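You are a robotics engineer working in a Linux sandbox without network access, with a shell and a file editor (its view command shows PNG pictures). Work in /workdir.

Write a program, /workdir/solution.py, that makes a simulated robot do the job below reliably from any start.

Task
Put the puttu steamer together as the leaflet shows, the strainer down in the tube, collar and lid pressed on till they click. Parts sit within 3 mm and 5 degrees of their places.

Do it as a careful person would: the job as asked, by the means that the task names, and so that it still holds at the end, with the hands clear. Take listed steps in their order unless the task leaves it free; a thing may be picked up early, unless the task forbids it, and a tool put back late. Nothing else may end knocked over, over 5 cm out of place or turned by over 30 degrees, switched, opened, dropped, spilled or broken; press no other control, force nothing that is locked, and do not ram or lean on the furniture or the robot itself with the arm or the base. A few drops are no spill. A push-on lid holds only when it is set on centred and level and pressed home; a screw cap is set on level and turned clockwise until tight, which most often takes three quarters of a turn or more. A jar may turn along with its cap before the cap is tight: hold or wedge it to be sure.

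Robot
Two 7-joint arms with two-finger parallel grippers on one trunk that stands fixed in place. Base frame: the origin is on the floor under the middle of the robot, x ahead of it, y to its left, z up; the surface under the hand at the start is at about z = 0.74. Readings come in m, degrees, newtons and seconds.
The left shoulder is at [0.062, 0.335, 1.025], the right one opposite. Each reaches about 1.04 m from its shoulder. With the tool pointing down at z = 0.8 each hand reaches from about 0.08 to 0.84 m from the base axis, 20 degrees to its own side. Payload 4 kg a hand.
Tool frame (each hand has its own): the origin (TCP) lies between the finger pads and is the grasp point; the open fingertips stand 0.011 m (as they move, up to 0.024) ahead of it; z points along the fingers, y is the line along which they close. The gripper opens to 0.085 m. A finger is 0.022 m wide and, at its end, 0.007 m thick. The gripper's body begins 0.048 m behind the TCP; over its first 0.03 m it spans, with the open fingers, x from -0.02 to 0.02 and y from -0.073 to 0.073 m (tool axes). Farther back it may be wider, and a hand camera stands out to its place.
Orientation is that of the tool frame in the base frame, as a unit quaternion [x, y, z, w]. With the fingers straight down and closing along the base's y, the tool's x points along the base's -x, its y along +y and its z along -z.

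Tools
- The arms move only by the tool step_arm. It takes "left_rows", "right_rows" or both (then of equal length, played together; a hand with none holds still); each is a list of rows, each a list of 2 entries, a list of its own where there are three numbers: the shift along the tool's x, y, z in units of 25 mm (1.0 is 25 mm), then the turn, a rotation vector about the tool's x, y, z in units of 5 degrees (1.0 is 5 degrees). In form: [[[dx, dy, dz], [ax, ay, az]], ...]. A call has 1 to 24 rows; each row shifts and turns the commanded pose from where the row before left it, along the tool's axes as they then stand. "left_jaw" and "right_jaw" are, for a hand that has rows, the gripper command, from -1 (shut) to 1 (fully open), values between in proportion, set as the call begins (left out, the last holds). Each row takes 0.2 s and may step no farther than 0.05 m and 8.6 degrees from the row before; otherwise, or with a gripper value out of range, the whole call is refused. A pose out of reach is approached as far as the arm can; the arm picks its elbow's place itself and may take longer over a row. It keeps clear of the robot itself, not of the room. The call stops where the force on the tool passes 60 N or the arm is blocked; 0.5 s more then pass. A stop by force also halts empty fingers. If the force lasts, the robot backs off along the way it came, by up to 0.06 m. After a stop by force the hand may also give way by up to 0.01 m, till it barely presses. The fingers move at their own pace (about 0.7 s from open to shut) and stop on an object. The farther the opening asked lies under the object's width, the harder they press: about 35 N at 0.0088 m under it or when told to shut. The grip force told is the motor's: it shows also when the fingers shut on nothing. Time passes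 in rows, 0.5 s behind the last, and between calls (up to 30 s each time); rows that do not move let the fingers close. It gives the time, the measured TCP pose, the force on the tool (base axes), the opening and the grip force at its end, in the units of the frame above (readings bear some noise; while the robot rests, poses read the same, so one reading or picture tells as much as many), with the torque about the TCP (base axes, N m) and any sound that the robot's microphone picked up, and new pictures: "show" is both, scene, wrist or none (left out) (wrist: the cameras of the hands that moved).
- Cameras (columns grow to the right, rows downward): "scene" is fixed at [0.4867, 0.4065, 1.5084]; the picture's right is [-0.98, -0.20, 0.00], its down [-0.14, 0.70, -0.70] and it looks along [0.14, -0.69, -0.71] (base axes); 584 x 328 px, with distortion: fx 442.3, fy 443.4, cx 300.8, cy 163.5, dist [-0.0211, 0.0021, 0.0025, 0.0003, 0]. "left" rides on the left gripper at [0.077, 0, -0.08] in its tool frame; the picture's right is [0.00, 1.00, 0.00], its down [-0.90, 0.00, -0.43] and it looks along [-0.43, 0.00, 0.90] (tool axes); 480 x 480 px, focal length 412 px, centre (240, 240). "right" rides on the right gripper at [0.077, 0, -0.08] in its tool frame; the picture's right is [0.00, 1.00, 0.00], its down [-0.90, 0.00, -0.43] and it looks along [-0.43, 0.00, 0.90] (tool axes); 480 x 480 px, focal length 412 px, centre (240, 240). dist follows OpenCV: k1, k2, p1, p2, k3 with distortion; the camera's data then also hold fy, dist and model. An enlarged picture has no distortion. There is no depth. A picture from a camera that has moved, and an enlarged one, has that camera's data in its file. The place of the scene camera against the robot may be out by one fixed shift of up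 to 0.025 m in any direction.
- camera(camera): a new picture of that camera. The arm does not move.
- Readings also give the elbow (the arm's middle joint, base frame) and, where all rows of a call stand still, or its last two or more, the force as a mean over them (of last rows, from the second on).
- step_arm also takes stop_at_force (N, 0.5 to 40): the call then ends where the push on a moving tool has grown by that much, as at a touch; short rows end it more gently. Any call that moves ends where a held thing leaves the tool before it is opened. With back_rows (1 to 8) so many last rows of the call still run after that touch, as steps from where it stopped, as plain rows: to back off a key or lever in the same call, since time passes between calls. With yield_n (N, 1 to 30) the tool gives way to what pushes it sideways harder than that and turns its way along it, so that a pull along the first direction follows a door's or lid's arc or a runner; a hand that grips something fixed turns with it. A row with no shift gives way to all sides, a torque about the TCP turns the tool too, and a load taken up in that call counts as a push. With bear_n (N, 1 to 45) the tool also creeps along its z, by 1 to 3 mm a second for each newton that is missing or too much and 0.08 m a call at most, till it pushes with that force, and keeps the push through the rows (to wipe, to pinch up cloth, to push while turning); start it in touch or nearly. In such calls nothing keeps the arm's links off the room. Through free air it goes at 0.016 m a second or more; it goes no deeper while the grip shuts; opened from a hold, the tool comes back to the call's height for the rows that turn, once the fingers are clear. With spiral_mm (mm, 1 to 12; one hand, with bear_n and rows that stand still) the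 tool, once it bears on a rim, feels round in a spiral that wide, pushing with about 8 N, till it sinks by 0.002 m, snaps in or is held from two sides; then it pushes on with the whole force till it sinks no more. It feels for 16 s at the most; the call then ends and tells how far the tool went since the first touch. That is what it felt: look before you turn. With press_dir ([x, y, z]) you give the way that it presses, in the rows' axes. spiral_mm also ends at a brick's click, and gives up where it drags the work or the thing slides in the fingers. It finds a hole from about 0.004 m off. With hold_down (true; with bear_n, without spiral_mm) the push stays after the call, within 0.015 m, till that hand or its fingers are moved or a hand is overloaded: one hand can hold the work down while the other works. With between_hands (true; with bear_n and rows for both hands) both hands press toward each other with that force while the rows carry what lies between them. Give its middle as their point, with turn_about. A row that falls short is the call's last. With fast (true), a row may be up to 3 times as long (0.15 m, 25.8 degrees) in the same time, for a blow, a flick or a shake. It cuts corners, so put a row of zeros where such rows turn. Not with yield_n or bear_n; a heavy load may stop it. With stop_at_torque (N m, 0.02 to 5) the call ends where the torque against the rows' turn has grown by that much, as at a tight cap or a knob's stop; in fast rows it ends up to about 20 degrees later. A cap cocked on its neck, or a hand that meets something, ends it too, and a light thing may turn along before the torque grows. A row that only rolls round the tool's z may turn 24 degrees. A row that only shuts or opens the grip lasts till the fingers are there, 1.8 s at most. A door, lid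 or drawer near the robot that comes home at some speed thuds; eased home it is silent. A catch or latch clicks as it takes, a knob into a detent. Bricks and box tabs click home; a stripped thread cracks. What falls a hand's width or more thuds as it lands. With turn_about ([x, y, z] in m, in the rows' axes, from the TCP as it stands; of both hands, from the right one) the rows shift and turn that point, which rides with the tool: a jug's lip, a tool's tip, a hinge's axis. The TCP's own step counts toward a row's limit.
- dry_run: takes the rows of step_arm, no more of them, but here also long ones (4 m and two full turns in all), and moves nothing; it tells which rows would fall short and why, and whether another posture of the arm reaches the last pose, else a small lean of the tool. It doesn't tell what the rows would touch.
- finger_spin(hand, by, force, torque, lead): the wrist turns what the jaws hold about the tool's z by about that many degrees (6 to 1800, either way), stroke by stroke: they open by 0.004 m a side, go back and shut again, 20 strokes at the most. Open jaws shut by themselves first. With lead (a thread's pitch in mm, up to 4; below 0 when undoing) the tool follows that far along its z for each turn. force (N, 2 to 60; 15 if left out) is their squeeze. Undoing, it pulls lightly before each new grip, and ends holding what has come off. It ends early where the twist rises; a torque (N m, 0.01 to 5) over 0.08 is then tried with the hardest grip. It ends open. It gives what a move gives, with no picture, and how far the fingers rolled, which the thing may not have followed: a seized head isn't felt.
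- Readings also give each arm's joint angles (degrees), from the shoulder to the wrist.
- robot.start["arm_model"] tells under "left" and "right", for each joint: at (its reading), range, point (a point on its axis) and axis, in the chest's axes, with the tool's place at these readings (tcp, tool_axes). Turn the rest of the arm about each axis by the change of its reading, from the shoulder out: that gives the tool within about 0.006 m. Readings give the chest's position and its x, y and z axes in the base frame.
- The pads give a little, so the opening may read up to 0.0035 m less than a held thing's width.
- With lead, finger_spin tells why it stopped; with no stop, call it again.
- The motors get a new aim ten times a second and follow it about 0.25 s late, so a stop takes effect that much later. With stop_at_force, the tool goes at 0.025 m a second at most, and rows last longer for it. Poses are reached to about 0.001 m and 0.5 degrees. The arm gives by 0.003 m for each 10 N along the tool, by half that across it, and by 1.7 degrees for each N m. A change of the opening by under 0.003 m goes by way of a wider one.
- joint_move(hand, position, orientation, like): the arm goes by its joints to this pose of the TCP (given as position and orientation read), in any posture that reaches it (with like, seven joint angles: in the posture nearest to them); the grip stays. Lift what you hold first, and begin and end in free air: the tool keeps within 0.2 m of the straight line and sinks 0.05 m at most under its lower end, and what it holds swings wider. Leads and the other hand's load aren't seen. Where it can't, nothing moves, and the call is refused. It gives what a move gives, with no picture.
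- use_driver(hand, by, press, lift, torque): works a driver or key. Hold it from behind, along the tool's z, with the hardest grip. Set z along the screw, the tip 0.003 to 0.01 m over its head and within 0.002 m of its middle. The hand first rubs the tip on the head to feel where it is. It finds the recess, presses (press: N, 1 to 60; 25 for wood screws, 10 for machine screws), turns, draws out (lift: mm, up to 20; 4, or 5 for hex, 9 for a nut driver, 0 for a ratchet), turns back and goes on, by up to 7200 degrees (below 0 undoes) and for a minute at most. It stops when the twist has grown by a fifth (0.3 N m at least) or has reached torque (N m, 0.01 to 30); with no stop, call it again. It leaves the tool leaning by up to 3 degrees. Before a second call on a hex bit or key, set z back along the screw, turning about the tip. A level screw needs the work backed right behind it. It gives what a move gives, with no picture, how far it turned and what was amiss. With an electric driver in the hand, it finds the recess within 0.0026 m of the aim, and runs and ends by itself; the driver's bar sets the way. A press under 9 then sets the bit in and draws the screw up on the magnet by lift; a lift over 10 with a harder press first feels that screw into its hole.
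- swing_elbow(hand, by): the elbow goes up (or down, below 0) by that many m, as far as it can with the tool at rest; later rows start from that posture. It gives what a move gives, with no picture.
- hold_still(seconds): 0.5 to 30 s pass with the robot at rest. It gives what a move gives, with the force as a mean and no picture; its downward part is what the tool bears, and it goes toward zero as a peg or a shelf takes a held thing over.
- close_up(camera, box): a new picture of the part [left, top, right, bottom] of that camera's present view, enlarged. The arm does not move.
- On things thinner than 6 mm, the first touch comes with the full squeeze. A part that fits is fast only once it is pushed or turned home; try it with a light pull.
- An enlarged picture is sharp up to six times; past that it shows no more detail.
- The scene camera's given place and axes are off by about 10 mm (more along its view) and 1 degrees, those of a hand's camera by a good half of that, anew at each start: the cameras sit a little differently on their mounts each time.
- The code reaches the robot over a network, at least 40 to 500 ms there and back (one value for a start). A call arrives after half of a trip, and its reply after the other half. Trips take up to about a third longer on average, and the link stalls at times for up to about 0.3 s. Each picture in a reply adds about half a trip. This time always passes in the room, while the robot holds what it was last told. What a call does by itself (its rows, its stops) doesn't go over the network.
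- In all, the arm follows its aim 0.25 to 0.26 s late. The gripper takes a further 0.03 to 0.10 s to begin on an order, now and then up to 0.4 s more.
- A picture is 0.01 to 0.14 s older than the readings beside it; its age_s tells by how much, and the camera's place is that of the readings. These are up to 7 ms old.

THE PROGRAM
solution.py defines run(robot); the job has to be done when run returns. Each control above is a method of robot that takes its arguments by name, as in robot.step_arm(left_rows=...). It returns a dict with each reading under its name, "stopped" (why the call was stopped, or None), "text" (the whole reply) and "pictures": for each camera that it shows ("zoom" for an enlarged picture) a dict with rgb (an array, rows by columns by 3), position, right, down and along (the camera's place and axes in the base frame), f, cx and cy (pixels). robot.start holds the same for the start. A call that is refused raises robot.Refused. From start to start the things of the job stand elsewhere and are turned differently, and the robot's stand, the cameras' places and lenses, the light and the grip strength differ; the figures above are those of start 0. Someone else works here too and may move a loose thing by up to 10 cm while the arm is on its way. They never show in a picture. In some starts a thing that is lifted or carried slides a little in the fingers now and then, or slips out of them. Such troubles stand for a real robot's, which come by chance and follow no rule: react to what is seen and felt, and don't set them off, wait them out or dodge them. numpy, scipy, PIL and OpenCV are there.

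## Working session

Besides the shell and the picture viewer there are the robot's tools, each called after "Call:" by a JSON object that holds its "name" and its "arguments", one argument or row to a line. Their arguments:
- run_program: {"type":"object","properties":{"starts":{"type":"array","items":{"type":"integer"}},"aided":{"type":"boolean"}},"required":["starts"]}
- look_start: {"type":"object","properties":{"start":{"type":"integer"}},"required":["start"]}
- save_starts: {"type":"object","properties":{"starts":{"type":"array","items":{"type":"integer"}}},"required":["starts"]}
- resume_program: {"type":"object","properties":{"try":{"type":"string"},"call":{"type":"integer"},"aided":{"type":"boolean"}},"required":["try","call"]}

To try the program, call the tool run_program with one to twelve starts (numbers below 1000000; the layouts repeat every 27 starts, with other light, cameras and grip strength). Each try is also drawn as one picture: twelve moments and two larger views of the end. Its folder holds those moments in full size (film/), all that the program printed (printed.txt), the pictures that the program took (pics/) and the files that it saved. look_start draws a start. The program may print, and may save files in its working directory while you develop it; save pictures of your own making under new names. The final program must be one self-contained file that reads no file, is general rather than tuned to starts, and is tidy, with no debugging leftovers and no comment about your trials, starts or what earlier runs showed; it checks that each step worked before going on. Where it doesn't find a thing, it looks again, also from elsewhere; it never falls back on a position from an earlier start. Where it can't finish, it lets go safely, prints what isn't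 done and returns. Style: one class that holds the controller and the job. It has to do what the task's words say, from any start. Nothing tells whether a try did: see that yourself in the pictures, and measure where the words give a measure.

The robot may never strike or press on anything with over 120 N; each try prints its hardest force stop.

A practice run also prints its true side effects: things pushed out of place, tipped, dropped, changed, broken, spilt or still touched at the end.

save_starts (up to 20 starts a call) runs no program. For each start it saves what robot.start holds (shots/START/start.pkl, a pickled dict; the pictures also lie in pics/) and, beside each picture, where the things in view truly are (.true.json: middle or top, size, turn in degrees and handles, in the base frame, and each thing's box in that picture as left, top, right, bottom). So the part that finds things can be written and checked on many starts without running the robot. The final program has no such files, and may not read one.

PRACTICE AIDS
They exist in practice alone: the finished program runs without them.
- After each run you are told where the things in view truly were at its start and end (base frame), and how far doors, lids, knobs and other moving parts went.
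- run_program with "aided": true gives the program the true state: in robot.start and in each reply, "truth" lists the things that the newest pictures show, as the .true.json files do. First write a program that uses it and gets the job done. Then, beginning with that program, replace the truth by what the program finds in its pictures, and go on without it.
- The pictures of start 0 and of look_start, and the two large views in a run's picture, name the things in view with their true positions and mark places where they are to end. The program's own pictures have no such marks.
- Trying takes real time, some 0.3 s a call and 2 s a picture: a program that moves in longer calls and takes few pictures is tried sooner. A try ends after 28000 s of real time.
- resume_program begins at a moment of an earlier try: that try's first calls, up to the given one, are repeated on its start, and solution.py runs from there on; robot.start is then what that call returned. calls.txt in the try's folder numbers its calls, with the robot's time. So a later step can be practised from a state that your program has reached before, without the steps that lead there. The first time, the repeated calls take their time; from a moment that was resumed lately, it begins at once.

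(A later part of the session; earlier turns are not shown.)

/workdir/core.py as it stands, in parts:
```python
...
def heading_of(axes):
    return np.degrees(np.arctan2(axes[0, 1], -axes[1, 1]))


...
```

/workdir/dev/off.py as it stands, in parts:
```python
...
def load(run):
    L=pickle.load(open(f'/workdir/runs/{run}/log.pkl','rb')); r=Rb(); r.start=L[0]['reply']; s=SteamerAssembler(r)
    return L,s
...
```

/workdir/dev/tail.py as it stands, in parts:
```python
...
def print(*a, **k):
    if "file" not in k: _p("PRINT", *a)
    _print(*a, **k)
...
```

Call:
{"name": "run_program", "arguments": {
  "starts": [144,145,146,147,148,149,150,151,152,153,154,155],
  "aided": false
}}

```text
start 144: the program ran to its end; ended at 40 s after 15 calls; force stops 0; side effects: none; picture: runs/044_start144/film.png
truly, at the start (base frame, m): round-bellied steamer pot middle [0.639, -0.202, 0.795], turned -89.0 degrees; steamer tube middle [0.611, -0.043, 0.817], turned -154.0 degrees; long-stemmed strainer middle [0.466, -0.096, 0.801], turned 38.0 degrees; red rubber collar middle [0.343, -0.263, 0.752], turned 78.0 degrees; black-knobbed steamer lid middle [0.573, -0.375, 0.759], turned -152.0 degrees; brass ball stem middle [0.574, 0.068, 0.779], turned 90.0 degrees; flat brass ring middle [0.554, 0.158, 0.747], turned -90.0 degrees; cotton wick middle [0.699, 0.076, 0.761], turned -129.0 degrees; cotton wick middle [0.699, 0.124, 0.761], turned -176.0 degrees; tall vase stem middle [0.594, 0.248, 0.785], turned 90.0 degrees; cotton wick middle [0.699, 0.172, 0.761], turned 137.0 degrees; cotton wick middle [0.749, 0.076, 0.761], turned 59.0 degrees; cotton wick middle [0.749, 0.124, 0.761], turned 12.0 degrees; steel wick tray middle [0.724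, 0.148, 0.744], turned -90.0 degrees; cotton wick middle [0.699, 0.22, 0.761], turned 90.0 degrees; cotton wick middle [0.749, 0.172, 0.761], turned -35.0 degrees
truly, at the end (base frame, m): round-bellied steamer pot middle [0.639, -0.202, 0.795], turned -89.0 degrees; steamer tube middle [0.611, -0.043, 0.817], turned -154.0 degrees; long-stemmed strainer middle [0.466, -0.096, 0.801], turned 38.0 degrees; red rubber collar middle [0.343, -0.263, 0.752], turned 78.0 degrees; black-knobbed steamer lid middle [0.573, -0.375, 0.759], turned -152.0 degrees; pointed brass finial middle [0.529, 0.343, 0.772], turned 90.0 degrees; tall vase stem middle [0.594, 0.248, 0.785], turned 90.0 degrees; brass bell collar middle [0.544, 0.503, 0.75], turned -90.0 degrees; brass lamp foot middle [0.654, 0.373, 0.778], turned 90.0 degrees; flat brass ring middle [0.554, 0.158, 0.747], turned -90.0 degrees; cotton wick middle [0.699, 0.22, 0.761], turned 90.0 degrees; cotton wick middle [0.699, 0.172, 0.761], turned 137.0 degrees; brass ball stem middle [0.574, 0.068, 0.779], turned 90.0 degrees; cotton wick middle [0.749, 0.22, 0.761], turned -82.0 degrees
the arm was stopped in row 7 (right hand): the arm was blocked (upper arm on something outside); the commanded pose is now the measured one
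not done: collar, tube, strainer, lid

start 145: the program ran to its end; ended at 35 s after 16 calls; force stops 0; side effects: none; picture: runs/044_start145/film.png
truly, at the start (base frame, m): round-bellied steamer pot middle [0.625, -0.196, 0.795], turned -92.0 degrees; steamer tube middle [0.66, -0.036, 0.817], turned 129.0 degrees; long-stemmed strainer middle [0.336, -0.125, 0.801], turned -20.0 degrees; red rubber collar middle [0.517, -0.393, 0.752], turned 132.0 degrees; black-knobbed steamer lid middle [0.432, -0.258, 0.759], turned 20.0 degrees; brass ball stem middle [0.574, 0.068, 0.779], turned 90.0 degrees; flat brass ring middle [0.554, 0.158, 0.747], turned -90.0 degrees; cotton wick middle [0.699, 0.076, 0.761], turned -129.0 degrees; cotton wick middle [0.699, 0.124, 0.761], turned -176.0 degrees; tall vase stem middle [0.594, 0.248, 0.785], turned 90.0 degrees; cotton wick middle [0.699, 0.172, 0.761], turned 137.0 degrees; cotton wick middle [0.749, 0.076, 0.761], turned 59.0 degrees; cotton wick middle [0.749, 0.124, 0.761], turned 12.0 degrees; steel wick tray middle [0.724, 0.148, 0.744], turned -90.0 degrees; cotton wick middle [0.699, 0.22, 0.761], turned 90.0 degrees; cotton wick middle [0.749, 0.172, 0.761], turned -35.0 degrees
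truly, at the end (base frame, m): round-bellied steamer pot middle [0.625, -0.196, 0.795], turned -92.0 degrees; steamer tube middle [0.66, -0.036, 0.817], turned 129.0 degrees; long-stemmed strainer middle [0.336, -0.125, 0.801], turned -20.0 degrees; red rubber collar middle [0.517, -0.393, 0.752], turned 132.0 degrees; black-knobbed steamer lid middle [0.432, -0.258, 0.759], turned 20.0 degrees; tall vase stem middle [0.594, 0.248, 0.785], turned 90.0 degrees; brass lamp foot middle [0.654, 0.373, 0.778], turned 90.0 degrees; flat brass ring middle [0.554, 0.158, 0.747], turned -90.0 degrees; cotton wick middle [0.699, 0.22, 0.761], turned 90.0 degrees; cotton wick middle [0.699, 0.172, 0.761], turned 137.0 degrees; brass ball stem middle [0.574, 0.068, 0.779], turned 90.0 degrees; cotton wick middle [0.749, 0.22, 0.761], turned -82.0 degrees
the arm was stopped in row 6 (right hand): the arm was blocked (upper arm on something outside); the commanded pose is now the measured one
not done: collar, tube, strainer, lid

start 146: the program ran to its end; ended at 47 s after 16 calls; force stops 0; side effects: none; picture: runs/044_start146/film.png
truly, at the start (base frame, m): round-bellied steamer pot middle [0.598, -0.194, 0.795], turned -86.0 degrees; steamer tube middle [0.407, -0.004, 0.817], turned 144.0 degrees; long-stemmed strainer middle [0.584, -0.025, 0.801], turned -85.0 degrees; red rubber collar middle [0.4, -0.37, 0.752], turned 12.0 degrees; black-knobbed steamer lid middle [0.623, -0.377, 0.759], turned 100.0 degrees; brass ball stem middle [0.574, 0.068, 0.779], turned 90.0 degrees; flat brass ring middle [0.554, 0.158, 0.747], turned -90.0 degrees; cotton wick middle [0.699, 0.076, 0.761], turned -129.0 degrees; tall vase stem middle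 [0.594, 0.248, 0.785], turned 90.0 degrees; cotton wick middle [0.699, 0.124, 0.761], turned -176.0 degrees; cotton wick middle [0.699, 0.172, 0.761], turned 137.0 degrees; cotton wick middle [0.749, 0.076, 0.761], turned 59.0 degrees; cotton wick middle [0.749, 0.124, 0.761], turned 12.0 degrees; steel wick tray middle [0.724, 0.148, 0.744], turned -90.0 degrees; cotton wick middle [0.699, 0.22, 0.761], turned 90.0 degrees; cotton wick middle [0.749, 0.172, 0.761], turned -35.0 degrees
truly, at the end (base frame, m): round-bellied steamer pot middle [0.598, -0.194, 0.795], turned -86.0 degrees; steamer tube middle [0.407, -0.004, 0.817], turned 144.0 degrees; long-stemmed strainer middle [0.584, -0.025, 0.801], turned -85.0 degrees; red rubber collar middle [0.4, -0.37, 0.752], turned 12.0 degrees; black-knobbed steamer lid middle [0.623, -0.377, 0.759], turned 100.0 degrees; tall vase stem middle [0.594, 0.248, 0.785], turned 90.0 degrees; brass lamp foot middle [0.654, 0.373, 0.778], turned 90.0 degrees; flat brass ring middle [0.554, 0.158, 0.747], turned -90.0 degrees; cotton wick middle [0.699, 0.22, 0.761], turned 90.0 degrees; cotton wick middle [0.699, 0.172, 0.761], turned 137.0 degrees; brass ball stem middle [0.574, 0.068, 0.779], turned 90.0 degrees; cotton wick middle [0.749, 0.22, 0.761], turned -82.0 degrees
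the arm was stopped in row 6 (right hand): the arm was blocked (upper arm on something outside); the commanded pose is now the measured one
not done: collar, tube, strainer, lid

start 147: the program ran to its end; ended at 32 s after 16 calls; force stops 0; side effects: none; picture: runs/044_start147/film.png
truly, at the start (base frame, m): round-bellied steamer pot middle [0.623, -0.2, 0.795], turned -86.0 degrees; steamer tube middle [0.691, -0.056, 0.817], turned 89.0 degrees; long-stemmed strainer middle [0.561, -0.026, 0.801], turned -54.0 degrees; red rubber collar middle [0.369, -0.269, 0.752], turned -126.0 degrees; black-knobbed steamer lid middle [0.4, -0.125, 0.759], turned 139.0 degrees; brass ball stem middle [0.574, 0.068, 0.779], turned 90.0 degrees; flat brass ring middle [0.554, 0.158, 0.747], turned -90.0 degrees; tall vase stem middle [0.594, 0.248, 0.785], turned 90.0 degrees; leaflet middle [0.873, -0.229, 0.873], turned -90.0 degrees; pointed brass finial middle [0.529, 0.343, 0.772], turned 90.0 degrees; cotton wick middle [0.699, 0.076, 0.761], turned -129.0 degrees; cotton wick middle [0.699, 0.124, 0.761], turned -176.0 degrees; cotton wick middle [0.699, 0.172, 0.761], turned 137.0 degrees; cotton wick middle [0.699, 0.22, 0.761], turned 90.0 degrees; steel wick tray middle [0.724, 0.148, 0.744], turned -90.0 degrees
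truly, at the end (base frame, m): round-bellied steamer pot middle [0.623, -0.2, 0.795], turned -86.0 degrees; steamer tube middle [0.691, -0.056, 0.817], turned 89.0 degrees; long-stemmed strainer middle [0.561, -0.026, 0.801], turned -54.0 degrees; red rubber collar middle [0.369, -0.269, 0.752], turned -126.0 degrees; black-knobbed steamer lid middle [0.4, -0.125, 0.759], turned 139.0 degrees; pointed brass finial middle [0.529, 0.343, 0.772], turned 90.0 degrees; tall vase stem middle [0.594, 0.248, 0.785], turned 90.0 degrees; brass bell collar middle [0.544, 0.503, 0.75], turned -90.0 degrees; brass lamp foot middle [0.654, 0.373, 0.778], turned 90.0 degrees; flat brass ring middle [0.554, 0.158, 0.747], turned -90.0 degrees; cotton wick middle [0.699, 0.22, 0.761], turned 90.0 degrees; cotton wick middle [0.699, 0.172, 0.761], turned 137.0 degrees; brass ball stem middle [0.574, 0.068, 0.779], turned 90.0 degrees; cotton wick middle [0.749, 0.22, 0.761], turned -82.0 degrees
the arm was stopped in row 6 (right hand): the arm was blocked (upper arm on something outside); the commanded pose is now the measured one
not done: collar, tube, strainer, lid

start 148: the program ran to its end; ended at 33 s after 16 calls; force stops 0; side effects: none; picture: runs/044_start148/film.png
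truly, at the start (base frame, m): round-bellied steamer pot middle [0.592, -0.164, 0.795], turned -180.0 degrees; steamer tube middle [0.407, -0.08, 0.817], turned -86.0 degrees; long-stemmed strainer middle [0.529, 0.004, 0.801], turned 1.0 degrees; red rubber collar middle [0.406, -0.307, 0.752], turned 47.0 degrees; black-knobbed steamer lid middle [0.621, -0.348, 0.759], turned 84.0 degrees; brass ball stem middle [0.574, 0.068, 0.779], turned 90.0 degrees; flat brass ring middle [0.554, 0.158, 0.747], turned -90.0 degrees; cotton wick middle [0.699, 0.076, 0.761], turned -129.0 degrees; cotton wick middle [0.699, 0.124, 0.761], turned -176.0 degrees; cotton wick middle [0.749, 0.076, 0.761], turned 59.0 degrees; tall vase stem middle [0.594, 0.248, 0.785], turned 90.0 degrees; cotton wick middle [0.699, 0.172, 0.761], turned 137.0 degrees; cotton wick middle [0.749, 0.124, 0.761], turned 12.0 degrees; steel wick tray middle [0.724, 0.148, 0.744], turned -90.0 degrees; cotton wick middle [0.749, 0.172, 0.761], turned -35.0 degrees; cotton wick middle [0.699, 0.22, 0.761], turned 90.0 degrees
truly, at the end (base frame, m): round-bellied steamer pot middle [0.592, -0.164, 0.795], turned -180.0 degrees; steamer tube middle [0.407, -0.08, 0.817], turned -86.0 degrees; long-stemmed strainer middle [0.529, 0.004, 0.801], turned 1.0 degrees; red rubber collar middle [0.406, -0.307, 0.752], turned 47.0 degrees; black-knobbed steamer lid middle [0.621, -0.348, 0.759], turned 84.0 degrees; pointed brass finial middle [0.529, 0.343, 0.772], turned 90.0 degrees; tall vase stem middle [0.594, 0.248, 0.785], turned 90.0 degrees; brass bell collar middle [0.544, 0.503, 0.75], turned -90.0 degrees; brass lamp foot middle [0.654, 0.373, 0.778], turned 90.0 degrees; flat brass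 ring middle [0.554, 0.158, 0.747], turned -90.0 degrees; cotton wick middle [0.699, 0.22, 0.761], turned 90.0 degrees; cotton wick middle [0.699, 0.172, 0.761], turned 137.0 degrees; brass ball stem middle [0.574, 0.068, 0.779], turned 90.0 degrees; cotton wick middle [0.749, 0.22, 0.761], turned -82.0 degrees
the arm was stopped in row 6 (right hand): the arm was blocked (upper arm on something outside); the commanded pose is now the measured one
not done: collar, tube, strainer, lid

start 149: the program ran to its end; ended at 35 s after 16 calls; force stops 0; side effects: none; picture: runs/044_start149/film.png
truly, at the start (base frame, m): round-bellied steamer pot middle [0.719, -0.188, 0.795], turned -94.0 degrees; steamer tube middle [0.729, -0.016, 0.817], turned -37.0 degrees; long-stemmed strainer middle [0.585, -0.008, 0.801], turned -41.0 degrees; red rubber collar middle [0.461, -0.187, 0.752], turned -52.0 degrees; black-knobbed steamer lid middle [0.607, -0.416, 0.759], turned -90.0 degrees
truly, at the end (base frame, m): round-bellied steamer pot middle [0.719, -0.188, 0.795], turned -94.0 degrees; steamer tube middle [0.729, -0.016, 0.817], turned -37.0 degrees; long-stemmed strainer middle [0.585, -0.008, 0.801], turned -41.0 degrees; red rubber collar middle [0.461, -0.187, 0.752], turned -52.0 degrees; black-knobbed steamer lid middle [0.607, -0.416, 0.759], turned -90.0 degrees; pointed brass finial middle [0.629, 0.343, 0.772], turned 90.0 degrees; tall vase stem middle [0.694, 0.248, 0.785], turned 90.0 degrees; brass lamp foot middle [0.754, 0.373, 0.778], turned 90.0 degrees; flat brass ring middle [0.654, 0.158, 0.747], turned -90.0 degrees
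the arm was stopped in row 7 (right hand): the arm was blocked (upper arm on something outside); the commanded pose is now the measured one
not done: collar, tube, strainer, lid

start 150: the program ran to its end; ended at 39 s after 16 calls; force stops 0; side effects: none; picture: runs/044_start150/film.png
truly, at the start (base frame, m): round-bellied steamer pot middle [0.602, -0.181, 0.795], turned -90.0 degrees; steamer tube middle [0.631, -0.024, 0.817], turned 166.0 degrees; long-stemmed strainer middle [0.398, -0.036, 0.801], turned -149.0 degrees; red rubber collar middle [0.669, -0.358, 0.752], turned -61.0 degrees; black-knobbed steamer lid middle [0.44, -0.396, 0.759], turned 63.0 degrees; brass ball stem middle [0.574, 0.068, 0.779], turned 90.0 degrees; flat brass ring middle [0.554, 0.158, 0.747], turned -90.0 degrees; tall vase stem middle [0.594, 0.248, 0.785], turned 90.0 degrees; cotton wick middle [0.699, 0.076, 0.761], turned -129.0 degrees; cotton wick middle [0.699, 0.124, 0.761], turned -176.0 degrees; pointed brass finial middle [0.529, 0.343, 0.772], turned 90.0 degrees
truly, at the end (base frame, m): round-bellied steamer pot middle [0.602, -0.181, 0.795], turned -90.0 degrees; steamer tube middle [0.631, -0.024, 0.817], turned 166.0 degrees; long-stemmed strainer middle [0.398, -0.036, 0.801], turned -149.0 degrees; red rubber collar middle [0.669, -0.358, 0.752], turned -61.0 degrees; black-knobbed steamer lid middle [0.44, -0.396, 0.759], turned 63.0 degrees; pointed brass finial middle [0.529, 0.343, 0.772], turned 90.0 degrees; tall vase stem middle [0.594, 0.248, 0.785], turned 90.0 degrees; brass lamp foot middle [0.654, 0.373, 0.778], turned 90.0 degrees; flat brass ring middle [0.554, 0.158, 0.747], turned -90.0 degrees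; cotton wick middle [0.699, 0.22, 0.761], turned 90.0 degrees; cotton wick middle [0.699, 0.172, 0.761], turned 137.0 degrees; brass ball stem middle [0.574, 0.068, 0.779], turned 90.0 degrees; cotton wick middle [0.749, 0.22, 0.761], turned -82.0 degrees
the arm was stopped in row 6 (right hand): the arm was blocked (upper arm on something outside); the commanded pose is now the measured one
not done: collar, tube, strainer, lid

start 151: the program ran to its end; ended at 177 s after 87 calls; force stops 0; side effects: none; picture: runs/044_start151/film.png
truly, at the start (base frame, m): round-bellied steamer pot middle [0.608, -0.241, 0.795], turned -90.0 degrees; steamer tube middle [0.569, -0.092, 0.817], turned 40.0 degrees; long-stemmed strainer middle [0.483, 0.0, 0.801], turned 120.0 degrees; red rubber collar middle [0.391, -0.245, 0.752], turned 70.0 degrees; black-knobbed steamer lid middle [0.489, -0.446, 0.759], turned -41.0 degrees; brass ball stem middle [0.574, 0.018, 0.779], turned 90.0 degrees; flat brass ring middle [0.554, 0.108, 0.747], turned -90.0 degrees; tall vase stem middle [0.594, 0.198, 0.785], turned 90.0 degrees; cotton wick middle [0.699, 0.026, 0.761], turned -129.0 degrees; cotton wick middle [0.699, 0.074, 0.761], turned -176.0 degrees; pointed brass finial middle [0.529, 0.293, 0.772], turned 90.0 degrees; cotton wick middle [0.699, 0.122, 0.761], turned 137.0 degrees
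truly, at the end (base frame, m): round-bellied steamer pot middle [0.609, -0.241, 0.795], turned -90.0 degrees; steamer tube middle [0.57, -0.222, 0.922], turned 53.0 degrees; long-stemmed strainer middle [0.57, -0.222, 0.927], turned 132.0 degrees; red rubber collar middle [0.569, -0.222, 0.85], turned 141.0 degrees; black-knobbed steamer lid middle [0.57, -0.222, 1.005], turned 2.0 degrees; pointed brass finial middle [0.529, 0.293, 0.772], turned 90.0 degrees; brass bell collar middle [0.544, 0.453, 0.75], turned -90.0 degrees; tall vase stem middle [0.594, 0.198, 0.785], turned 90.0 degrees; brass lamp foot middle [0.654, 0.323, 0.778], turned 90.0 degrees; three-cup oil dish middle [0.557, 0.608, 0.754], turned -90.0 degrees; flat brass ring middle [0.554, 0.108, 0.747], turned -90.0 degrees; five-cup oil dish middle [0.703, 0.518, 0.754], turned -90.0 degrees; cotton wick middle [0.699, 0.17, 0.761], turned 90.0 degrees

start 152: the program ran to its end; ended at 40 s after 16 calls; force stops 0; side effects: none; picture: runs/044_start152/film.png
truly, at the start (base frame, m): round-bellied steamer pot middle [0.608, -0.191, 0.795], turned -90.0 degrees; steamer tube middle [0.618, -0.035, 0.817], turned 29.0 degrees; long-stemmed strainer middle [0.395, -0.098, 0.801], turned 7.0 degrees; red rubber collar middle [0.491, -0.347, 0.752], turned 95.0 degrees; black-knobbed steamer lid middle [0.613, -0.359, 0.759], turned 178.0 degrees; brass ball stem middle [0.574, 0.068, 0.779], turned 90.0 degrees; flat brass ring middle [0.554, 0.158, 0.747], turned -90.0 degrees; cotton wick middle [0.699, 0.076, 0.761], turned -129.0 degrees; cotton wick middle [0.699, 0.124, 0.761], turned -176.0 degrees; tall vase stem middle [0.594, 0.248, 0.785], turned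 90.0 degrees; cotton wick middle [0.749, 0.076, 0.761], turned 59.0 degrees; cotton wick middle [0.699, 0.172, 0.761], turned 137.0 degrees; cotton wick middle [0.749, 0.124, 0.761], turned 12.0 degrees; steel wick tray middle [0.724, 0.148, 0.744], turned -90.0 degrees; cotton wick middle [0.699, 0.22, 0.761], turned 90.0 degrees; cotton wick middle [0.749, 0.172, 0.761], turned -35.0 degrees
truly, at the end (base frame, m): round-bellied steamer pot middle [0.608, -0.191, 0.795], turned -90.0 degrees; steamer tube middle [0.618, -0.035, 0.817], turned 29.0 degrees; long-stemmed strainer middle [0.395, -0.098, 0.801], turned 7.0 degrees; red rubber collar middle [0.491, -0.347, 0.752], turned 95.0 degrees; black-knobbed steamer lid middle [0.613, -0.359, 0.759], turned 178.0 degrees; tall vase stem middle [0.594, 0.248, 0.785], turned 90.0 degrees; flat brass ring middle [0.554, 0.158, 0.747], turned -90.0 degrees; cotton wick middle [0.699, 0.22, 0.761], turned 90.0 degrees; cotton wick middle [0.699, 0.172, 0.761], turned 137.0 degrees; brass ball stem middle [0.574, 0.068, 0.779], turned 90.0 degrees; cotton wick middle [0.749, 0.22, 0.761], turned -82.0 degrees
the arm was stopped in row 6 (right hand): the arm was blocked (upper arm on something outside); the commanded pose is now the measured one
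not done: collar, tube, strainer, lid

start 153: the program ran to its end; ended at 32 s after 16 calls; force stops 0; side effects: none; picture: runs/044_start153/film.png
truly, at the start (base frame, m): round-bellied steamer pot middle [0.469, -0.129, 0.795], turned 83.0 degrees; steamer tube middle [0.706, -0.161, 0.817], turned -122.0 degrees; long-stemmed strainer middle [0.497, -0.412, 0.801], turned -111.0 degrees; red rubber collar middle [0.482, -0.298, 0.752], turned 89.0 degrees; black-knobbed steamer lid middle [0.687, -0.267, 0.759], turned -15.0 degrees; brass ball stem middle [0.574, 0.068, 0.779], turned 90.0 degrees; cotton wick middle [0.699, 0.076, 0.761], turned -129.0 degrees; flat brass ring middle [0.554, 0.158, 0.747], turned -90.0 degrees; cotton wick middle [0.699, 0.124, 0.761], turned -176.0 degrees; cotton wick middle [0.749, 0.076, 0.761], turned 59.0 degrees; cotton wick middle [0.699, 0.172, 0.761], turned 137.0 degrees; tall vase stem middle [0.594, 0.248, 0.785], turned 90.0 degrees; cotton wick middle [0.749, 0.124, 0.761], turned 12.0 degrees; steel wick tray middle [0.724, 0.148, 0.744], turned -90.0 degrees; cotton wick middle [0.749, 0.172, 0.761], turned -35.0 degrees; cotton wick middle [0.699, 0.22, 0.761], turned 90.0 degrees
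truly, at the end (base frame, m): round-bellied steamer pot middle [0.469, -0.129, 0.795], turned 83.0 degrees; steamer tube middle [0.706, -0.161, 0.817], turned -122.0 degrees; long-stemmed strainer middle [0.497, -0.412, 0.801], turned -111.0 degrees; red rubber collar middle [0.482, -0.298, 0.752], turned 89.0 degrees; black-knobbed steamer lid middle [0.687, -0.267, 0.759], turned -15.0 degrees; tall vase stem middle [0.594, 0.248, 0.785], turned 90.0 degrees; brass lamp foot middle [0.654, 0.373, 0.778], turned 90.0 degrees; flat brass ring middle [0.554, 0.158, 0.747], turned -90.0 degrees; cotton wick middle [0.699, 0.22, 0.761], turned 90.0 degrees; cotton wick middle [0.699, 0.172, 0.761], turned 137.0 degrees; brass ball stem middle [0.574, 0.068, 0.779], turned 90.0 degrees; cotton wick middle [0.749, 0.22, 0.761], turned -82.0 degrees
the arm was stopped in row 6 (right hand): the arm was blocked (upper arm on something outside); the commanded pose is now the measured one
not done: collar, tube, strainer, lid

start 154: the program ran to its end; ended at 61 s after 28 calls; force stops 0; side effects: none; picture: runs/044_start154/film.png
truly, at the start (base frame, m): round-bellied steamer pot middle [0.636, -0.264, 0.795], turned -95.0 degrees; steamer tube middle [0.655, -0.095, 0.817], turned 49.0 degrees; long-stemmed strainer middle [0.508, -0.115, 0.801], turned 1.0 degrees; red rubber collar middle [0.426, -0.427, 0.752], turned 68.0 degrees; black-knobbed steamer lid middle [0.558, -0.432, 0.759], turned -168.0 degrees; brass ball stem middle [0.574, 0.018, 0.779], turned 90.0 degrees; cotton wick middle [0.699, 0.026, 0.761], turned -129.0 degrees; flat brass ring middle [0.554, 0.108, 0.747], turned -90.0 degrees; cotton wick middle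 [0.699, 0.074, 0.761], turned -176.0 degrees; cotton wick middle [0.749, 0.026, 0.761], turned 59.0 degrees; tall vase stem middle [0.594, 0.198, 0.785], turned 90.0 degrees; cotton wick middle [0.699, 0.122, 0.761], turned 137.0 degrees; cotton wick middle [0.749, 0.074, 0.761], turned 12.0 degrees; steel wick tray middle [0.724, 0.098, 0.744], turned -90.0 degrees; cotton wick middle [0.749, 0.122, 0.761], turned -35.0 degrees; cotton wick middle [0.699, 0.17, 0.761], turned 90.0 degrees
truly, at the end (base frame, m): round-bellied steamer pot middle [0.636, -0.264, 0.795], turned -95.0 degrees; steamer tube middle [0.655, -0.095, 0.817], turned 49.0 degrees; long-stemmed strainer middle [0.508, -0.115, 0.801], turned 1.0 degrees; red rubber collar middle [0.426, -0.427, 0.752], turned 68.0 degrees; black-knobbed steamer lid middle [0.558, -0.432, 0.759], turned -168.0 degrees; leaflet middle [0.873, -0.237, 0.873], turned -89.0 degrees; pointed brass finial middle [0.529, 0.293, 0.772], turned 90.0 degrees; brass bell collar middle [0.544, 0.453, 0.75], turned -90.0 degrees; tall vase stem middle [0.594, 0.198, 0.785], turned 90.0 degrees; brass lamp foot middle [0.654, 0.323, 0.778], turned 90.0 degrees; flat brass ring middle [0.554, 0.108, 0.747], turned -90.0 degrees; cotton wick middle [0.699, 0.17, 0.761], turned 90.0 degrees
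the arm was stopped in row 8 (right hand): the arm was blocked (upper arm on something outside); the commanded pose is now the measured one
not done: collar, tube, strainer, lid

start 155: the program ran to its end; ended at 199 s after 92 calls; force stops 0; side effects: none; picture: runs/044_start155/film.png
truly, at the start (base frame, m): round-bellied steamer pot middle [0.713, -0.19, 0.795], turned -88.0 degrees; steamer tube middle [0.671, -0.007, 0.817], turned -2.0 degrees; long-stemmed strainer middle [0.513, -0.196, 0.801], turned -52.0 degrees; red rubber collar middle [0.586, -0.375, 0.752], turned -140.0 degrees; black-knobbed steamer lid middle [0.703, -0.407, 0.759], turned -122.0 degrees; brass ball stem middle [0.674, 0.068, 0.779], turned 90.0 degrees; flat brass ring middle [0.654, 0.158, 0.747], turned -90.0 degrees
truly, at the end (base frame, m): round-bellied steamer pot middle [0.713, -0.19, 0.795], turned -88.0 degrees; steamer tube middle [0.673, -0.173, 0.922], turned 13.0 degrees; long-stemmed strainer middle [0.673, -0.172, 0.927], turned -37.0 degrees; red rubber collar middle [0.673, -0.173, 0.85], turned -110.0 degrees; black-knobbed steamer lid middle [0.673, -0.173, 1.005], turned -77.0 degrees; flat brass ring middle [0.654, 0.158, 0.747], turned -90.0 degrees
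```

```bash
cd /workdir && cp dev/core_v043.py solution.py; diff dev/core_v043.py core.py; for s in 144 145 154; do echo == $s; cut -c1-330 runs/044_start$s/dev.txt; done; grep -h -o "hardest press[^N]*N" runs/044_start*/dev.txt
```

```text
28c28
< MORE_LOOKOUTS = [((0.42, -0.33, 1.10), -20, 8), ((0.44, -0.02, 1.10), 20, 15),
---
> MORE_LOOKOUTS = [((0.40, -0.36, 1.08), -60, 18), ((0.42, -0.33, 1.10), -20, 8), ((0.44, -0.02, 1.10), 20, 15),
423,424c423,432
< def without_strangers(view):
<     """The picture without what can't be a part: brass, and wide bright faces such as the leaflet's and the wall's."""
---
> def wide_faces(mask):
>     cores = cv2.distanceTransform(mask, cv2.DIST_L2, 5) > 46
>     return mask * (cv2.distanceTransform(1 - cores.astype(np.uint8), cv2.DIST_L2, 5) < 85)
> 
> 
> def without_strangers(view, wall_foot):
>     """The picture without what can't be a part: brass, and wide bright faces such as the leaflet's and the wall's.
> 
>     The wall is judged apart, so that a part which touches it is not taken for a piece of it.
>     """
429,430c437,439
<     cores = cv2.distanceTransform(bright, cv2.DIST_L2, 5) > 46
<     faces = bright * (cv2.distanceTransform(1 - cores.astype(np.uint8), cv2.DIST_L2, 5) < 85)
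---
>     normal = np.cross((1, 0, 0), wall_foot - view["place"]) @ view["axes"]
>     on_wall = (np.indices(bright.shape[::-1]).T - view["centre"]) @ normal[:2] + view["f"] * normal[2] < 0
>     faces = wide_faces(bright * on_wall) | wide_faces(bright * ~on_wall)
964c973,974
<         state, merit = best_state([without_strangers(view) for view in views], name, np.array(states))
---
>         views = [without_strangers(view, (0, self.wall, self.counter)) for view in views]
>         state, merit = best_state(views, name, np.array(states))
1332c1342
<         if self.places:
---
>         if self.handle is not None:
== 144
[1] t=2.5  left_rows=9 p=[ 321.4 -329.  1030.1] F=[-0.5 -0.5 -1. ] w=85.2 
[2] t=4.8  rows=8 p=[ 461.1 -249.1 1080.8] F=[-0.4  0.2 -0.9] w=85.2 
[3] t=7.0  rows=8 p=[ 463.8 -249.3 1081.8] F=[0.5 0.9 0.1] w=85.2 
[4] t=9.3  rows=8 p=[ 492.8 -249.9 1096.2] F=[-0.2  0.6 -0.3] w=85.2 
[5] t=10.3  rows=2 p=[ 499.8 -249.5 1100.1] F=[0.2 0.6 0.5] w=85.2 
[6] t=19.0 joint_move position=[0.5, -0.25, 1.1] p=[ 500.  -250.1 1100. ] F=[-0.4  0.   0.2] w=85.2 
     get_ready None 
[7] t=20.2  rows=3 p=[ 501.3 -280.1 1099.1] F=[ 0.6  0.  -0.1] w=85.2 
[8] t=22.6  rows=8 p=[ 559.5  -81.2 1103.1] F=[-0.3 -0.2 -1. ] w=85.2 
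[9] t=23.4  rows=1 p=[ 559.9  -81.4 1103. ] F=[-0.2  0.8 -0.2] w=85.2 
[10] t=25.8  rows=8 p=[ 611.2 -225.8 1088.8] F=[ 0.3 -0.9  0.1] w=85.2 
[11] t=27.6  rows=6 p=[ 637.2 -298.2 1080.1] F=[-0.4 -0.7 -0.2] w=85.2 
[12] t=30.0  rows=8 p=[ 447.7 -151.4 1083.1] F=[-0.3 -0.2 -0.8] w=85.2 
[13] t=36.0  rows=8 p=[ 400.5 -355.9 1078.4] F=[0.2 0.2 0.8] w=85.2 
[14] t=38.9  rows=8 p=[ 419.7 -333.6 1102.9] F=[0.5 0.2 0.5] w=85.2 STOP stopped in row 7 (right hand): the arm was blocked (upper arm on something outside); the commanded pose is now the measured one the right upper arm leant on something, up to 57 N hardest press of base, trunk or arm so far: 56 N
[15] t=40.1 swing_elbow by=0.15 p=[ 419.6 -333.6 1102.9] F=[ 0.5 -0.4  1.4] w=85.2  right hand out of reach, approached as far as the arm can: row 1 hardest press of base, trunk or arm so far: 56 N
PRINT the arm was stopped in row 7 (right hand): the arm was blocked (upper arm on something outside); the commanded pose is now the measured one
PRINT not done: collar, tube, strainer, lid
END {}
== 145
[1] t=2.5  left_rows=9 p=[ 446.1 -379.3 1073.5] F=[-0.2  0.6  0.1] w=85.4 
[2] t=4.9  rows=8 p=[ 460.5 -250.5 1079.8] F=[ 0.2 -1.   0.4] w=85.4 
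[3] t=7.2  rows=8 p=[ 467.3 -250.  1083.8] F=[ 0.9 -0.7 -0.9] w=85.4 
[4] t=9.7  rows=8 p=[ 496.7 -250.2 1097.9] F=[-0.5  0.6  0.7] w=85.4 
[5] t=10.7  rows=1 p=[ 499.9 -248.9 1099.9] F=[-0.3 -0.3  0.5] w=85.4 
[6] t=11.6 joint_move position=[0.5, -0.25, 1.1] p=[ 500.3 -250.8 1100.1] F=[ 0.3 -0.2  0.4] w=85.4 
     get_ready None 
[7] t=13.0  rows=3 p=[ 499.1 -278.3 1099.5] F=[-0.3  0.7  0. ] w=85.4 
[8] t=15.4  rows=8 p=[ 559.8  -82.9 1101.5] F=[ 1.   0.2 -1.3] w=85.4 
[9] t=16.4  rows=1 p=[ 559.6  -83.2 1101.8] F=[0.5 0.5 0.2] w=85.4 
[10] t=18.8  rows=8 p=[ 613.4 -224.3 1087.3] F=[0.6 0.5 0.2] w=85.4 
[11] t=20.8  rows=6 p=[ 641.9 -297.1 1080.4] F=[-0.2  0.3 -0.2] w=85.4 
[12] t=23.2  rows=8 p=[ 449.8 -153.2 1081.3] F=[ 0.4 -0.6 -0.7] w=85.4 
[13] t=24.2  rows=1 p=[ 450.  -153.4 1081. ] F=[-0.6 -0.2 -0.9] w=85.4 
[14] t=30.8  rows=8 p=[ 396.6 -357.3 1080.5] F=[-0.6  0.1 -0.3] w=85.4 
[15] t=33.6  rows=8 p=[ 413.3 -341.1 1097.8] F=[0.  0.6 0.2] w=85.4 STOP stopped in row 6 (right hand): the arm was blocked (upper arm on something outside); the commanded pose is now the measured one the right upper arm leant on something, up to 59 N hardest press of base, trunk or arm so far: 54 N
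[16] t=34.9 swing_elbow by=0.15 p=[ 413.4 -341.4 1097.8] F=[-0.1 -0.7  0.3] w=85.4  right hand out of reach, approached as far as the arm can: row 1 hardest press of base, trunk or arm so far: 54 N
PRINT the arm was stopped in row 6 (right hand): the arm was blocked (upper arm on something outside); the commanded pose is now the measured one
PRINT not done: collar, tube, strainer, lid
END {}
== 154
[1] t=2.9  left_rows=11 p=[ 293.9 -353.7 1022.1] F=[-0.3 -0.7 -0.7] w=85.2 
[2] t=5.2  rows=8 p=[ 459.7 -250.5 1079.7] F=[-0.1 -0.6 -0.1] w=85.2 
[3] t=7.3  rows=8 p=[ 460.4 -249.4 1080. ] F=[ 0.5  0.9 -1.1] w=85.2 
[4] t=9.6  rows=8 p=[ 488.8 -249.7 1093.6] F=[-0.9 -0.4 -0.2] w=85.2 
[5] t=10.8  rows=3 p=[ 500.1 -250.  1100. ] F=[-0.3 -0.8  0.5] w=85.2 
[6] t=19.5 joint_move position=[0.5, -0.25, 1.1] p=[ 500.5 -250.  1099.9] F=[0.1 0.6 0.3] w=85.2 
     get_ready None 
[7] t=20.7  rows=3 p=[ 499.  -279.3 1100.6] F=[0.3 0.1 0.6] w=85.2 
[8] t=22.9  rows=8 p=[ 560.7  -81.6 1099.9] F=[ 0.6 -0.6 -0.1] w=85.2 
[9] t=23.8  rows=1 p=[ 560.6  -81.9 1099.8] F=[-0.2  0.2  0.5] w=85.2 
[10] t=26.0  rows=8 p=[ 612.6 -226.9 1088.5] F=[ 0.7  0.4 -0.5] w=85.2 
[11] t=27.8  rows=6 p=[ 638.7 -299.3 1081.8] F=[-0.6  0.3  0.3] w=85.2 
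[12] t=30.0  rows=8 p=[ 450.9 -151.2 1080. ] F=[-0.4 -0.3 -0.3] w=85.2 
[13] t=30.8  rows=1 p=[ 451.2 -151.4 1080. ] F=[ 0.3 -0.6  0.6] w=85.2 
[14] t=37.1  rows=8 p=[ 399.8 -359.2 1081.4] F=[-0.7 -0.7 -0.1] w=85.2 
[15] t=39.4  rows=8 p=[ 419.6 -330.3 1101. ] F=[ 0.2  0.  -1. ] w=85.2 
[16] t=40.9 swing_elbow by=0.15 p=[ 419.5 -330.4 1101. ] F=[-1.2  0.6 -0.3] w=85.2  right hand out of reach, approached as far as the arm can: row 1
[17] t=41.7  rows=1 p=[ 419.5 -330.3 1101. ] F=[ 0.3 -0.5  0.5] w=85.2 
[18] t=44.3  rows=8 p=[ 438.3  -20.3 1100.4] F=[-0.6 -0.4  0.8] w=85.2 
[19] t=45.2  rows=2 p=[ 438.4  -20.5 1101.1] F=[ 0.1 -0.3  0.5] w=85.2 
[20] t=46.7  rows=8 p=[ 508.7    9.6 1089.2] F=[0.1 0.5 0.2] w=85.2  right hand out of reach, approached as far as the arm can: row 3 (row 3: joint 1 at its end (1 is at the shoulder); short by 0.029 m and 3.0 degrees)
[21] t=47.5  rows=1 p=[ 508.7    9.6 1089.1] F=[ 0.5  0.5 -0.3] w=85.2 
[22] t=49.8  rows=8 p=[ 680.5 -141.7 1100.6] F=[-0.8  0.2 -0.2] w=85.2 
[23] t=51.9 swing_elbow by=0.15 p=[ 680.1 -141.1 1100.9] F=[-0.2  0.7  0.2] w=85.2  right hand out of reach, approached as far as the arm can: row 1
[24] t=52.6  rows=1 p=[ 680.2 -141.2 1100.4] F=[ 0.3 -0.6 -0.3] w=85.2 
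[25] t=54.9  rows=8 p=[ 549.6 -361.4 1102.9] F=[ 0.1 -0.1  0.4] w=85.2 
[26] t=55.7  rows=1 p=[ 549.3 -361.6 1102.2] F=[0.3 0.7 0.4] w=85.2 
[27] t=58.9  rows=8 p=[ 710.  -325.5 1070.4] F=[-0.8  0.2 -0.2] w=85.2 STOP stopped in row 8 (right hand): the arm was blocked (upper arm on something outside); the commanded pose is now the measured one the right upper arm leant on something, up to 64 N hardest press of base, trunk or arm so far: 64 N
[28] t=60.8 swing_elbow by=0.15 p=[ 710.  -325.3 1070.5] F=[0.3 0.2 0.2] w=85.2  right hand out of reach, approached as far as the arm can: row 1 hardest press of base, trunk or arm so far: 64 N
PRINT the arm was stopped in row 8 (right hand): the arm was blocked (upper arm on something outside); the commanded pose is now the measured one
PRINT not done: collar, tube, strainer, lid
END {}
hardest press of base, trunk or arm so far: 56 N
hardest press of base, trunk or arm so far: 56 N
hardest press of base, trunk or arm so far: 54 N
hardest press of base, trunk or arm so far: 54 N
hardest press of base, trunk or arm so far: 57 N
hardest press of base, trunk or arm so far: 57 N
hardest press of base, trunk or arm so far: 60 N
hardest press of base, trunk or arm so far: 60 N
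hardest press of base, trunk or arm so far: 57 N
hardest press of base, trunk or arm so far: 57 N
hardest press of base, trunk or arm so far: 56 N
hardest press of base, trunk or arm so far: 56 N
hardest press of base, trunk or arm so far: 61 N
hardest press of base, trunk or arm so far: 61 N
hardest press of base, trunk or arm so far: 60 N
hardest press of base, trunk or arm so far: 60 N
hardest press of base, trunk or arm so far: 58 N
hardest press of base, trunk or arm so far: 58 N
hardest press of base, trunk or arm so far: 64 N
hardest press of base, trunk or arm so far: 64 N
```

View /workdir/runs/044_start145/film.png

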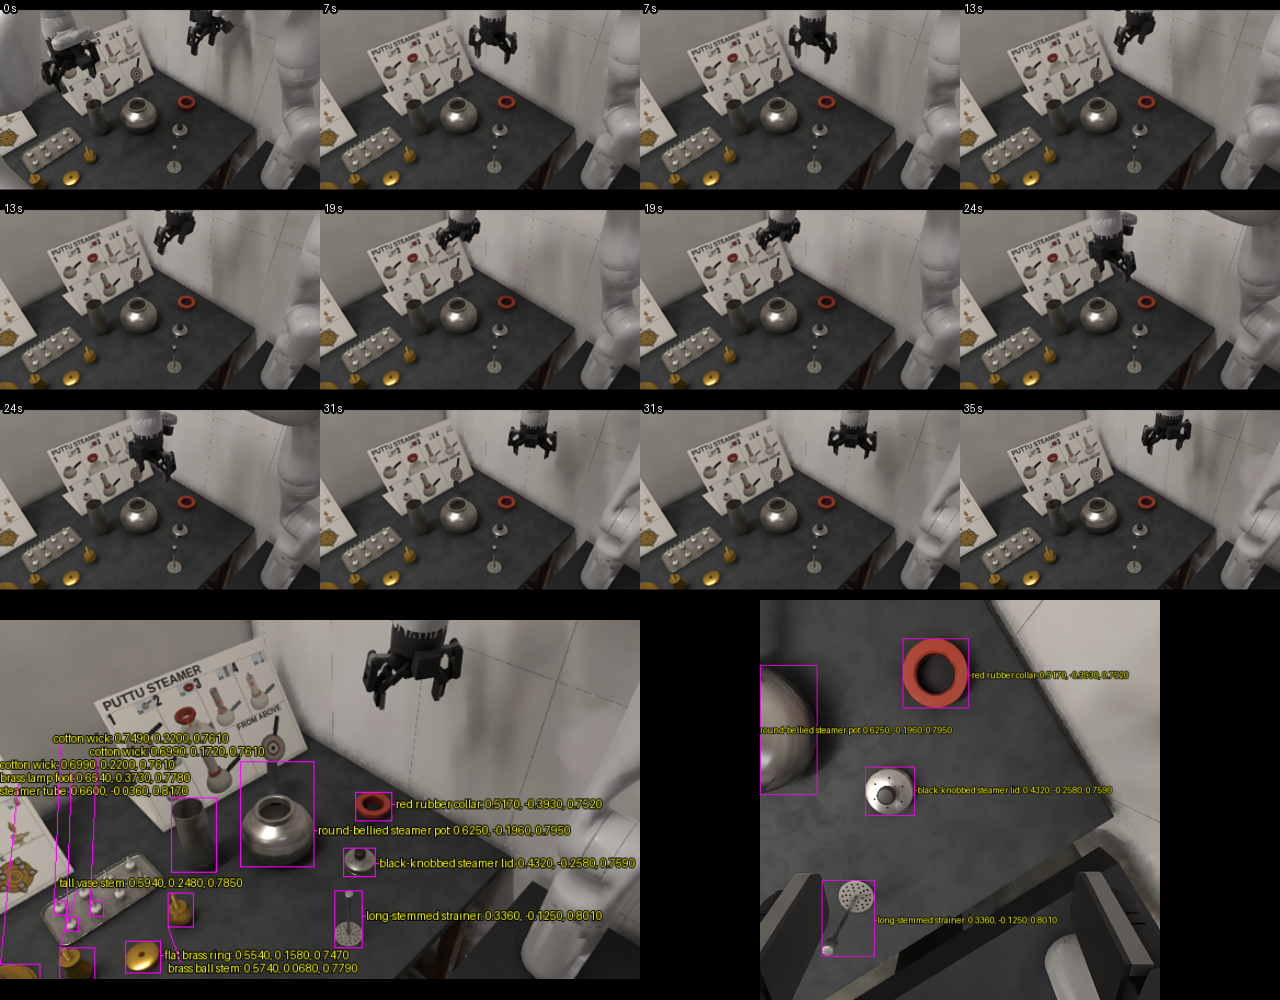

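```bash
cd /workdir/dev && cat > t57.py <<'EOF'
from off import *
for run in sys.argv[1:]:
    L,s=load(run); print(run,'shoulder',s.pivots[1],'default wall',s.wall, 'limits',s.limits.T.tolist())
    for i,l in enumerate(L[:30]):
        r=l['reply']
        if i>5: print(i,l['tag'],np.array(r['right_position']),round(heading_of(Rotation.from_quat(r['right_orientation']).as_matrix())),np.round(r['right_joint angles']),'elbow',np.array(r['right_elbow'])*1000)
EOF
python3 t57.py 044_start145 044_start154 042_start12 | cut -c1-170
```

```text
044_start145 shoulder [ 0.06 -0.33  1.02] default wall -0.4985744 limits [[-175.0, -126.0, -175.0, 12.0, -175.0, -117.0, -175.0], [175.0, 126.0, 175.0, 145.0, 175.0, 117.
6 join [ 0.5  -0.25  1.1 ] 0 [45.  8. 38. 91. -3. 67. -7.] elbow [ 106.9 -289.4 1439. ]
7 step [ 0.5  -0.28  1.1 ] 0 [41.  8. 39. 92. -5. 68. -2.] elbow [ 107.2 -292.7 1442.1]
8 step [ 0.56 -0.08  1.1 ] 50 [ 37.  17.  26.  84. -27.  60.  46.] elbow [ 163.8 -260.7 1427. ]
9 step [ 0.56 -0.08  1.1 ] 50 [ 37.  17.  26.  84. -27.  60.  46.] elbow [ 163.8 -260.7 1427. ]
10 step [ 0.61 -0.22  1.09] -13 [ 53.  22.  50.  86.  -8.  54. -18.] elbow [ 161.3 -205.4 1415.1]
11 step [ 0.64 -0.3   1.08] -45 [ 48.  34.  60.  74. -11.  66. -41.] elbow [ 229.1 -156.3 1370.7]
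12 step [ 0.45 -0.15  1.08] -80 [ 71.  26.  68.  82. -19.  88. -84.] elbow [ 131.4 -155.4 1401.9]
13 step [ 0.45 -0.15  1.08] -80 [ 71.  26.  68.  81. -19.  88. -84.] elbow [ 130.3 -153.7 1400.4]
14 step [ 0.4  -0.36  1.08] -60 [ 88. -10.  68. 106.  27.  76. -86.] elbow [  67.7 -397.8 1441. ]
15 step [ 0.41 -0.34  1.1 ] -34 [ 96. -14.  75. 100.  25.  79. -58.] elbow [  80.9 -422.9 1433.1]
16 swin [ 0.41 -0.34  1.1 ] -34 [ 90. -10.  74. 100.  21.  77. -54.] elbow [  69.5 -396.7 1439.1]
044_start154 shoulder [ 0.05 -0.33  1.02] default wall -0.49437816 limits [[-175.0, -126.0, -175.0, 12.0, -175.0, -117.0, -175.0], [175.0, 126.0, 175.0, 145.0, 175.0, 117
6 join [ 0.5  -0.25  1.1 ] 0 [47.  9. 42. 91. -4. 68. -6.] elbow [ 112.8 -286.7 1440.3]
7 step [ 0.5  -0.28  1.1 ] 0 [44.  8. 42. 92. -5. 68. -2.] elbow [ 107.2 -292.1 1441.7]
8 step [ 0.56 -0.08  1.1 ] 50 [ 37.  17.  25.  84. -27.  60.  46.] elbow [ 166.7 -262.3 1423.5]
9 step [ 0.56 -0.08  1.1 ] 50 [ 37.  17.  25.  84. -27.  60.  46.] elbow [ 167.6 -258.  1426.9]
10 step [ 0.61 -0.23  1.09] -14 [ 53.  22.  51.  86.  -9.  54. -18.] elbow [ 162.1 -203.8 1415.4]
11 step [ 0.64 -0.3   1.08] -45 [ 48.  34.  59.  74. -11.  66. -41.] elbow [ 225.  -160.8 1371. ]
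12 step [ 0.45 -0.15  1.08] -80 [ 70.  27.  68.  81. -19.  88. -84.] elbow [ 131.7 -151.2 1397.7]
13 step [ 0.45 -0.15  1.08] -80 [ 70.  27.  68.  81. -19.  88. -84.] elbow [ 135.8 -152.8 1398.8]
14 step [ 0.4  -0.36  1.08] -60 [ 88. -10.  69. 106.  27.  76. -85.] elbow [  67.2 -392.8 1441.8]
15 step [ 0.42 -0.33  1.1 ] -20 [105. -23.  77.  97.  28.  83. -51.] elbow [ 112.7 -479.9 1415.1]
16 swin [ 0.42 -0.33  1.1 ] -20 [ 94.  -9.  83.  98.  13.  77. -33.] elbow [  77.8 -387.6 1440.1]
17 step [ 0.42 -0.33  1.1 ] -20 [ 94.  -9.  83.  98.  13.  77. -33.] elbow [  73.2 -387.2 1440.3]
18 step [ 0.44 -0.02  1.1 ] 20 [174. -26. 106.  84.  36.  78. -47.] elbow [ 241.8 -337.5 1404.8]
19 step [ 0.44 -0.02  1.1 ] 20 [174. -26. 106.  84.  36.  78. -47.] elbow [ 242.  -340.6 1408.4]
20 step [0.51 0.01 1.09] 23 [175. -44.  90.  80.  61.  84. -54.] elbow [ 344.2 -340.3 1333.3]
21 step [0.51 0.01 1.09] 23 [175. -44.  90.  80.  61.  84. -54.] elbow [ 344.2 -340.3 1333.3]
22 step [ 0.68 -0.14  1.1 ] 0 [164. -45.  99.  73.  71.  78. -57.] elbow [ 343.7 -398.6 1327.7]
23 swin [ 0.68 -0.14  1.1 ] 0 [174. -30. 135.  73.  42.  60. -44.] elbow [ 270.2 -333.5 1390.3]
24 step [ 0.68 -0.14  1.1 ] 0 [174. -30. 135.  73.  42.  60. -44.] elbow [ 270.2 -333.5 1390.3]
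25 step [ 0.55 -0.36  1.1 ] -30 [141. -12. 129.  92.  28.  62. -49.] elbow [ 135.3 -371.8 1437. ]
26 step [ 0.55 -0.36  1.1 ] -30 [141. -12. 129.  92.  29.  62. -49.] elbow [ 135.3 -371.8 1437. ]
27 step [ 0.71 -0.33  1.07] 15 [136. -34. 120.  86.  35.  39.  -6.] elbow [ 234.4 -478.4 1378.1]
28 swin [ 0.71 -0.33  1.07] 15 [149. -26. 145.  86.   7.  35.  15.] elbow [ 225.2 -407.5 1407. ]
042_start12 shoulder [ 0.06 -0.33  1.02] default wall -0.49917464 limits [[-175.0, -126.0, -175.0, 12.0, -175.0, -117.0, -175.0], [175.0, 126.0, 175.0, 145.0, 175.0, 117.
6 join [ 0.5  -0.25  1.1 ] 0 [47.  8. 41. 91. -4. 68. -6.] elbow [ 111.  -288.2 1440.6]
7 step [ 0.5  -0.28  1.1 ] 0 [43.  8. 42. 92. -5. 68. -1.] elbow [ 112.2 -293.5 1442.5]
8 step [ 0.56 -0.08  1.1 ] 50 [ 38.  17.  27.  84. -28.  60.  47.] elbow [ 164.8 -255.9 1423.4]
9 step [ 0.56 -0.08  1.1 ] 50 [ 38.  17.  27.  84. -28.  60.  46.] elbow [ 164.8 -255.9 1423.4]
10 step [ 0.61 -0.23  1.09] -13 [ 54.  21.  51.  86.  -8.  53. -18.] elbow [ 158.9 -207.  1412.3]
11 step [ 0.64 -0.3   1.08] -45 [ 48.  33.  59.  74. -10.  65. -42.] elbow [ 225.5 -159.3 1374.8]
12 step [ 0.45 -0.15  1.08] -80 [ 71.  26.  68.  81. -18.  89. -85.] elbow [ 130.9 -155.9 1400.9]
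13 step [ 0.45 -0.15  1.08] -80 [ 71.  26.  68.  81. -19.  89. -85.] elbow [ 130.9 -155.9 1400.9]
14 step [ 0.42 -0.33  1.1 ] -20 [ 65.   0.  64.  97.   3.  76. -21.] elbow [  72.1 -326.9 1447. ]
15 step [ 0.42 -0.33  1.1 ] -20 [ 65.   0.  64.  97.   3.  76. -22.] elbow [  72.1 -326.9 1447. ]
16 step [ 0.44 -0.02  1.1 ] 20 [ 76.  17.  47.  83. -10.  71. -10.] elbow [  98.6 -209.8 1429.3]
17 step [ 0.44 -0.02  1.1 ] 20 [ 76.  17.  47.  83. -10.  71. -10.] elbow [  96.9 -211.  1422.3]
18 step [0.66 0.08 1.06] 30 [ 55.  38.  37.  66. -29.  48.  13.] elbow [ 214.1 -124.3 1354.2]
19 step [0.66 0.08 1.06] 30 [ 55.  38.  37.  67. -29.  48.  13.] elbow [ 215.2 -120.5 1356.4]
20 step [ 0.68 -0.14  1.1 ] 0 [ 52.  31.  52.  73. -22.  55.  -3.] elbow [ 200.4 -164.9 1382.9]
21 step [ 0.55 -0.36  1.1 ] -30 [ 60.  17.  73.  92.  -8.  59. -19.] elbow [ 133.  -222.7 1429.1]
22 step [ 0.55 -0.36  1.1 ] -30 [ 60.  17.  73.  92.  -8.  59. -19.] elbow [ 133.  -218.8 1424.3]
23 step [ 0.71 -0.33  1.06] 15 [  2.  24.  13.  86. -32.  39.  43.] elbow [ 232.1 -327.4 1408.1]
24 step [ 0.7  -0.04  1.06] -30 [ 66.  57.  75.  54. -25.  68. -47.] elbow [ 216.6  -14.3 1253.1]
25 step [ 0.7  -0.04  1.06] -30 [ 65.  56.  75.  54. -25.  68. -47.] elbow [ 215.9  -11.9 1251.7]
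26 step [ 0.47 -0.2   1.06] -72 [ 82.  39.  92.  89. -23.  80. -65.] elbow [ 106.8  -64.2 1346.9]
27 step [ 0.37 -0.27  0.89] -90 [ 77.  40.  87. 123. -36.  58. -61.] elbow [ 129.5  -62.6 1340.7]
28 step [ 0.37 -0.27  0.86] -90 [ 73.  43.  81. 126. -42.  53. -58.] elbow [ 153.9  -55.6 1328.2]
29 step [ 0.37 -0.27  0.79] -90 [ 66.  49.  69. 129. -54.  45. -50.] elbow [ 202.5  -40.1 1295.1]
```

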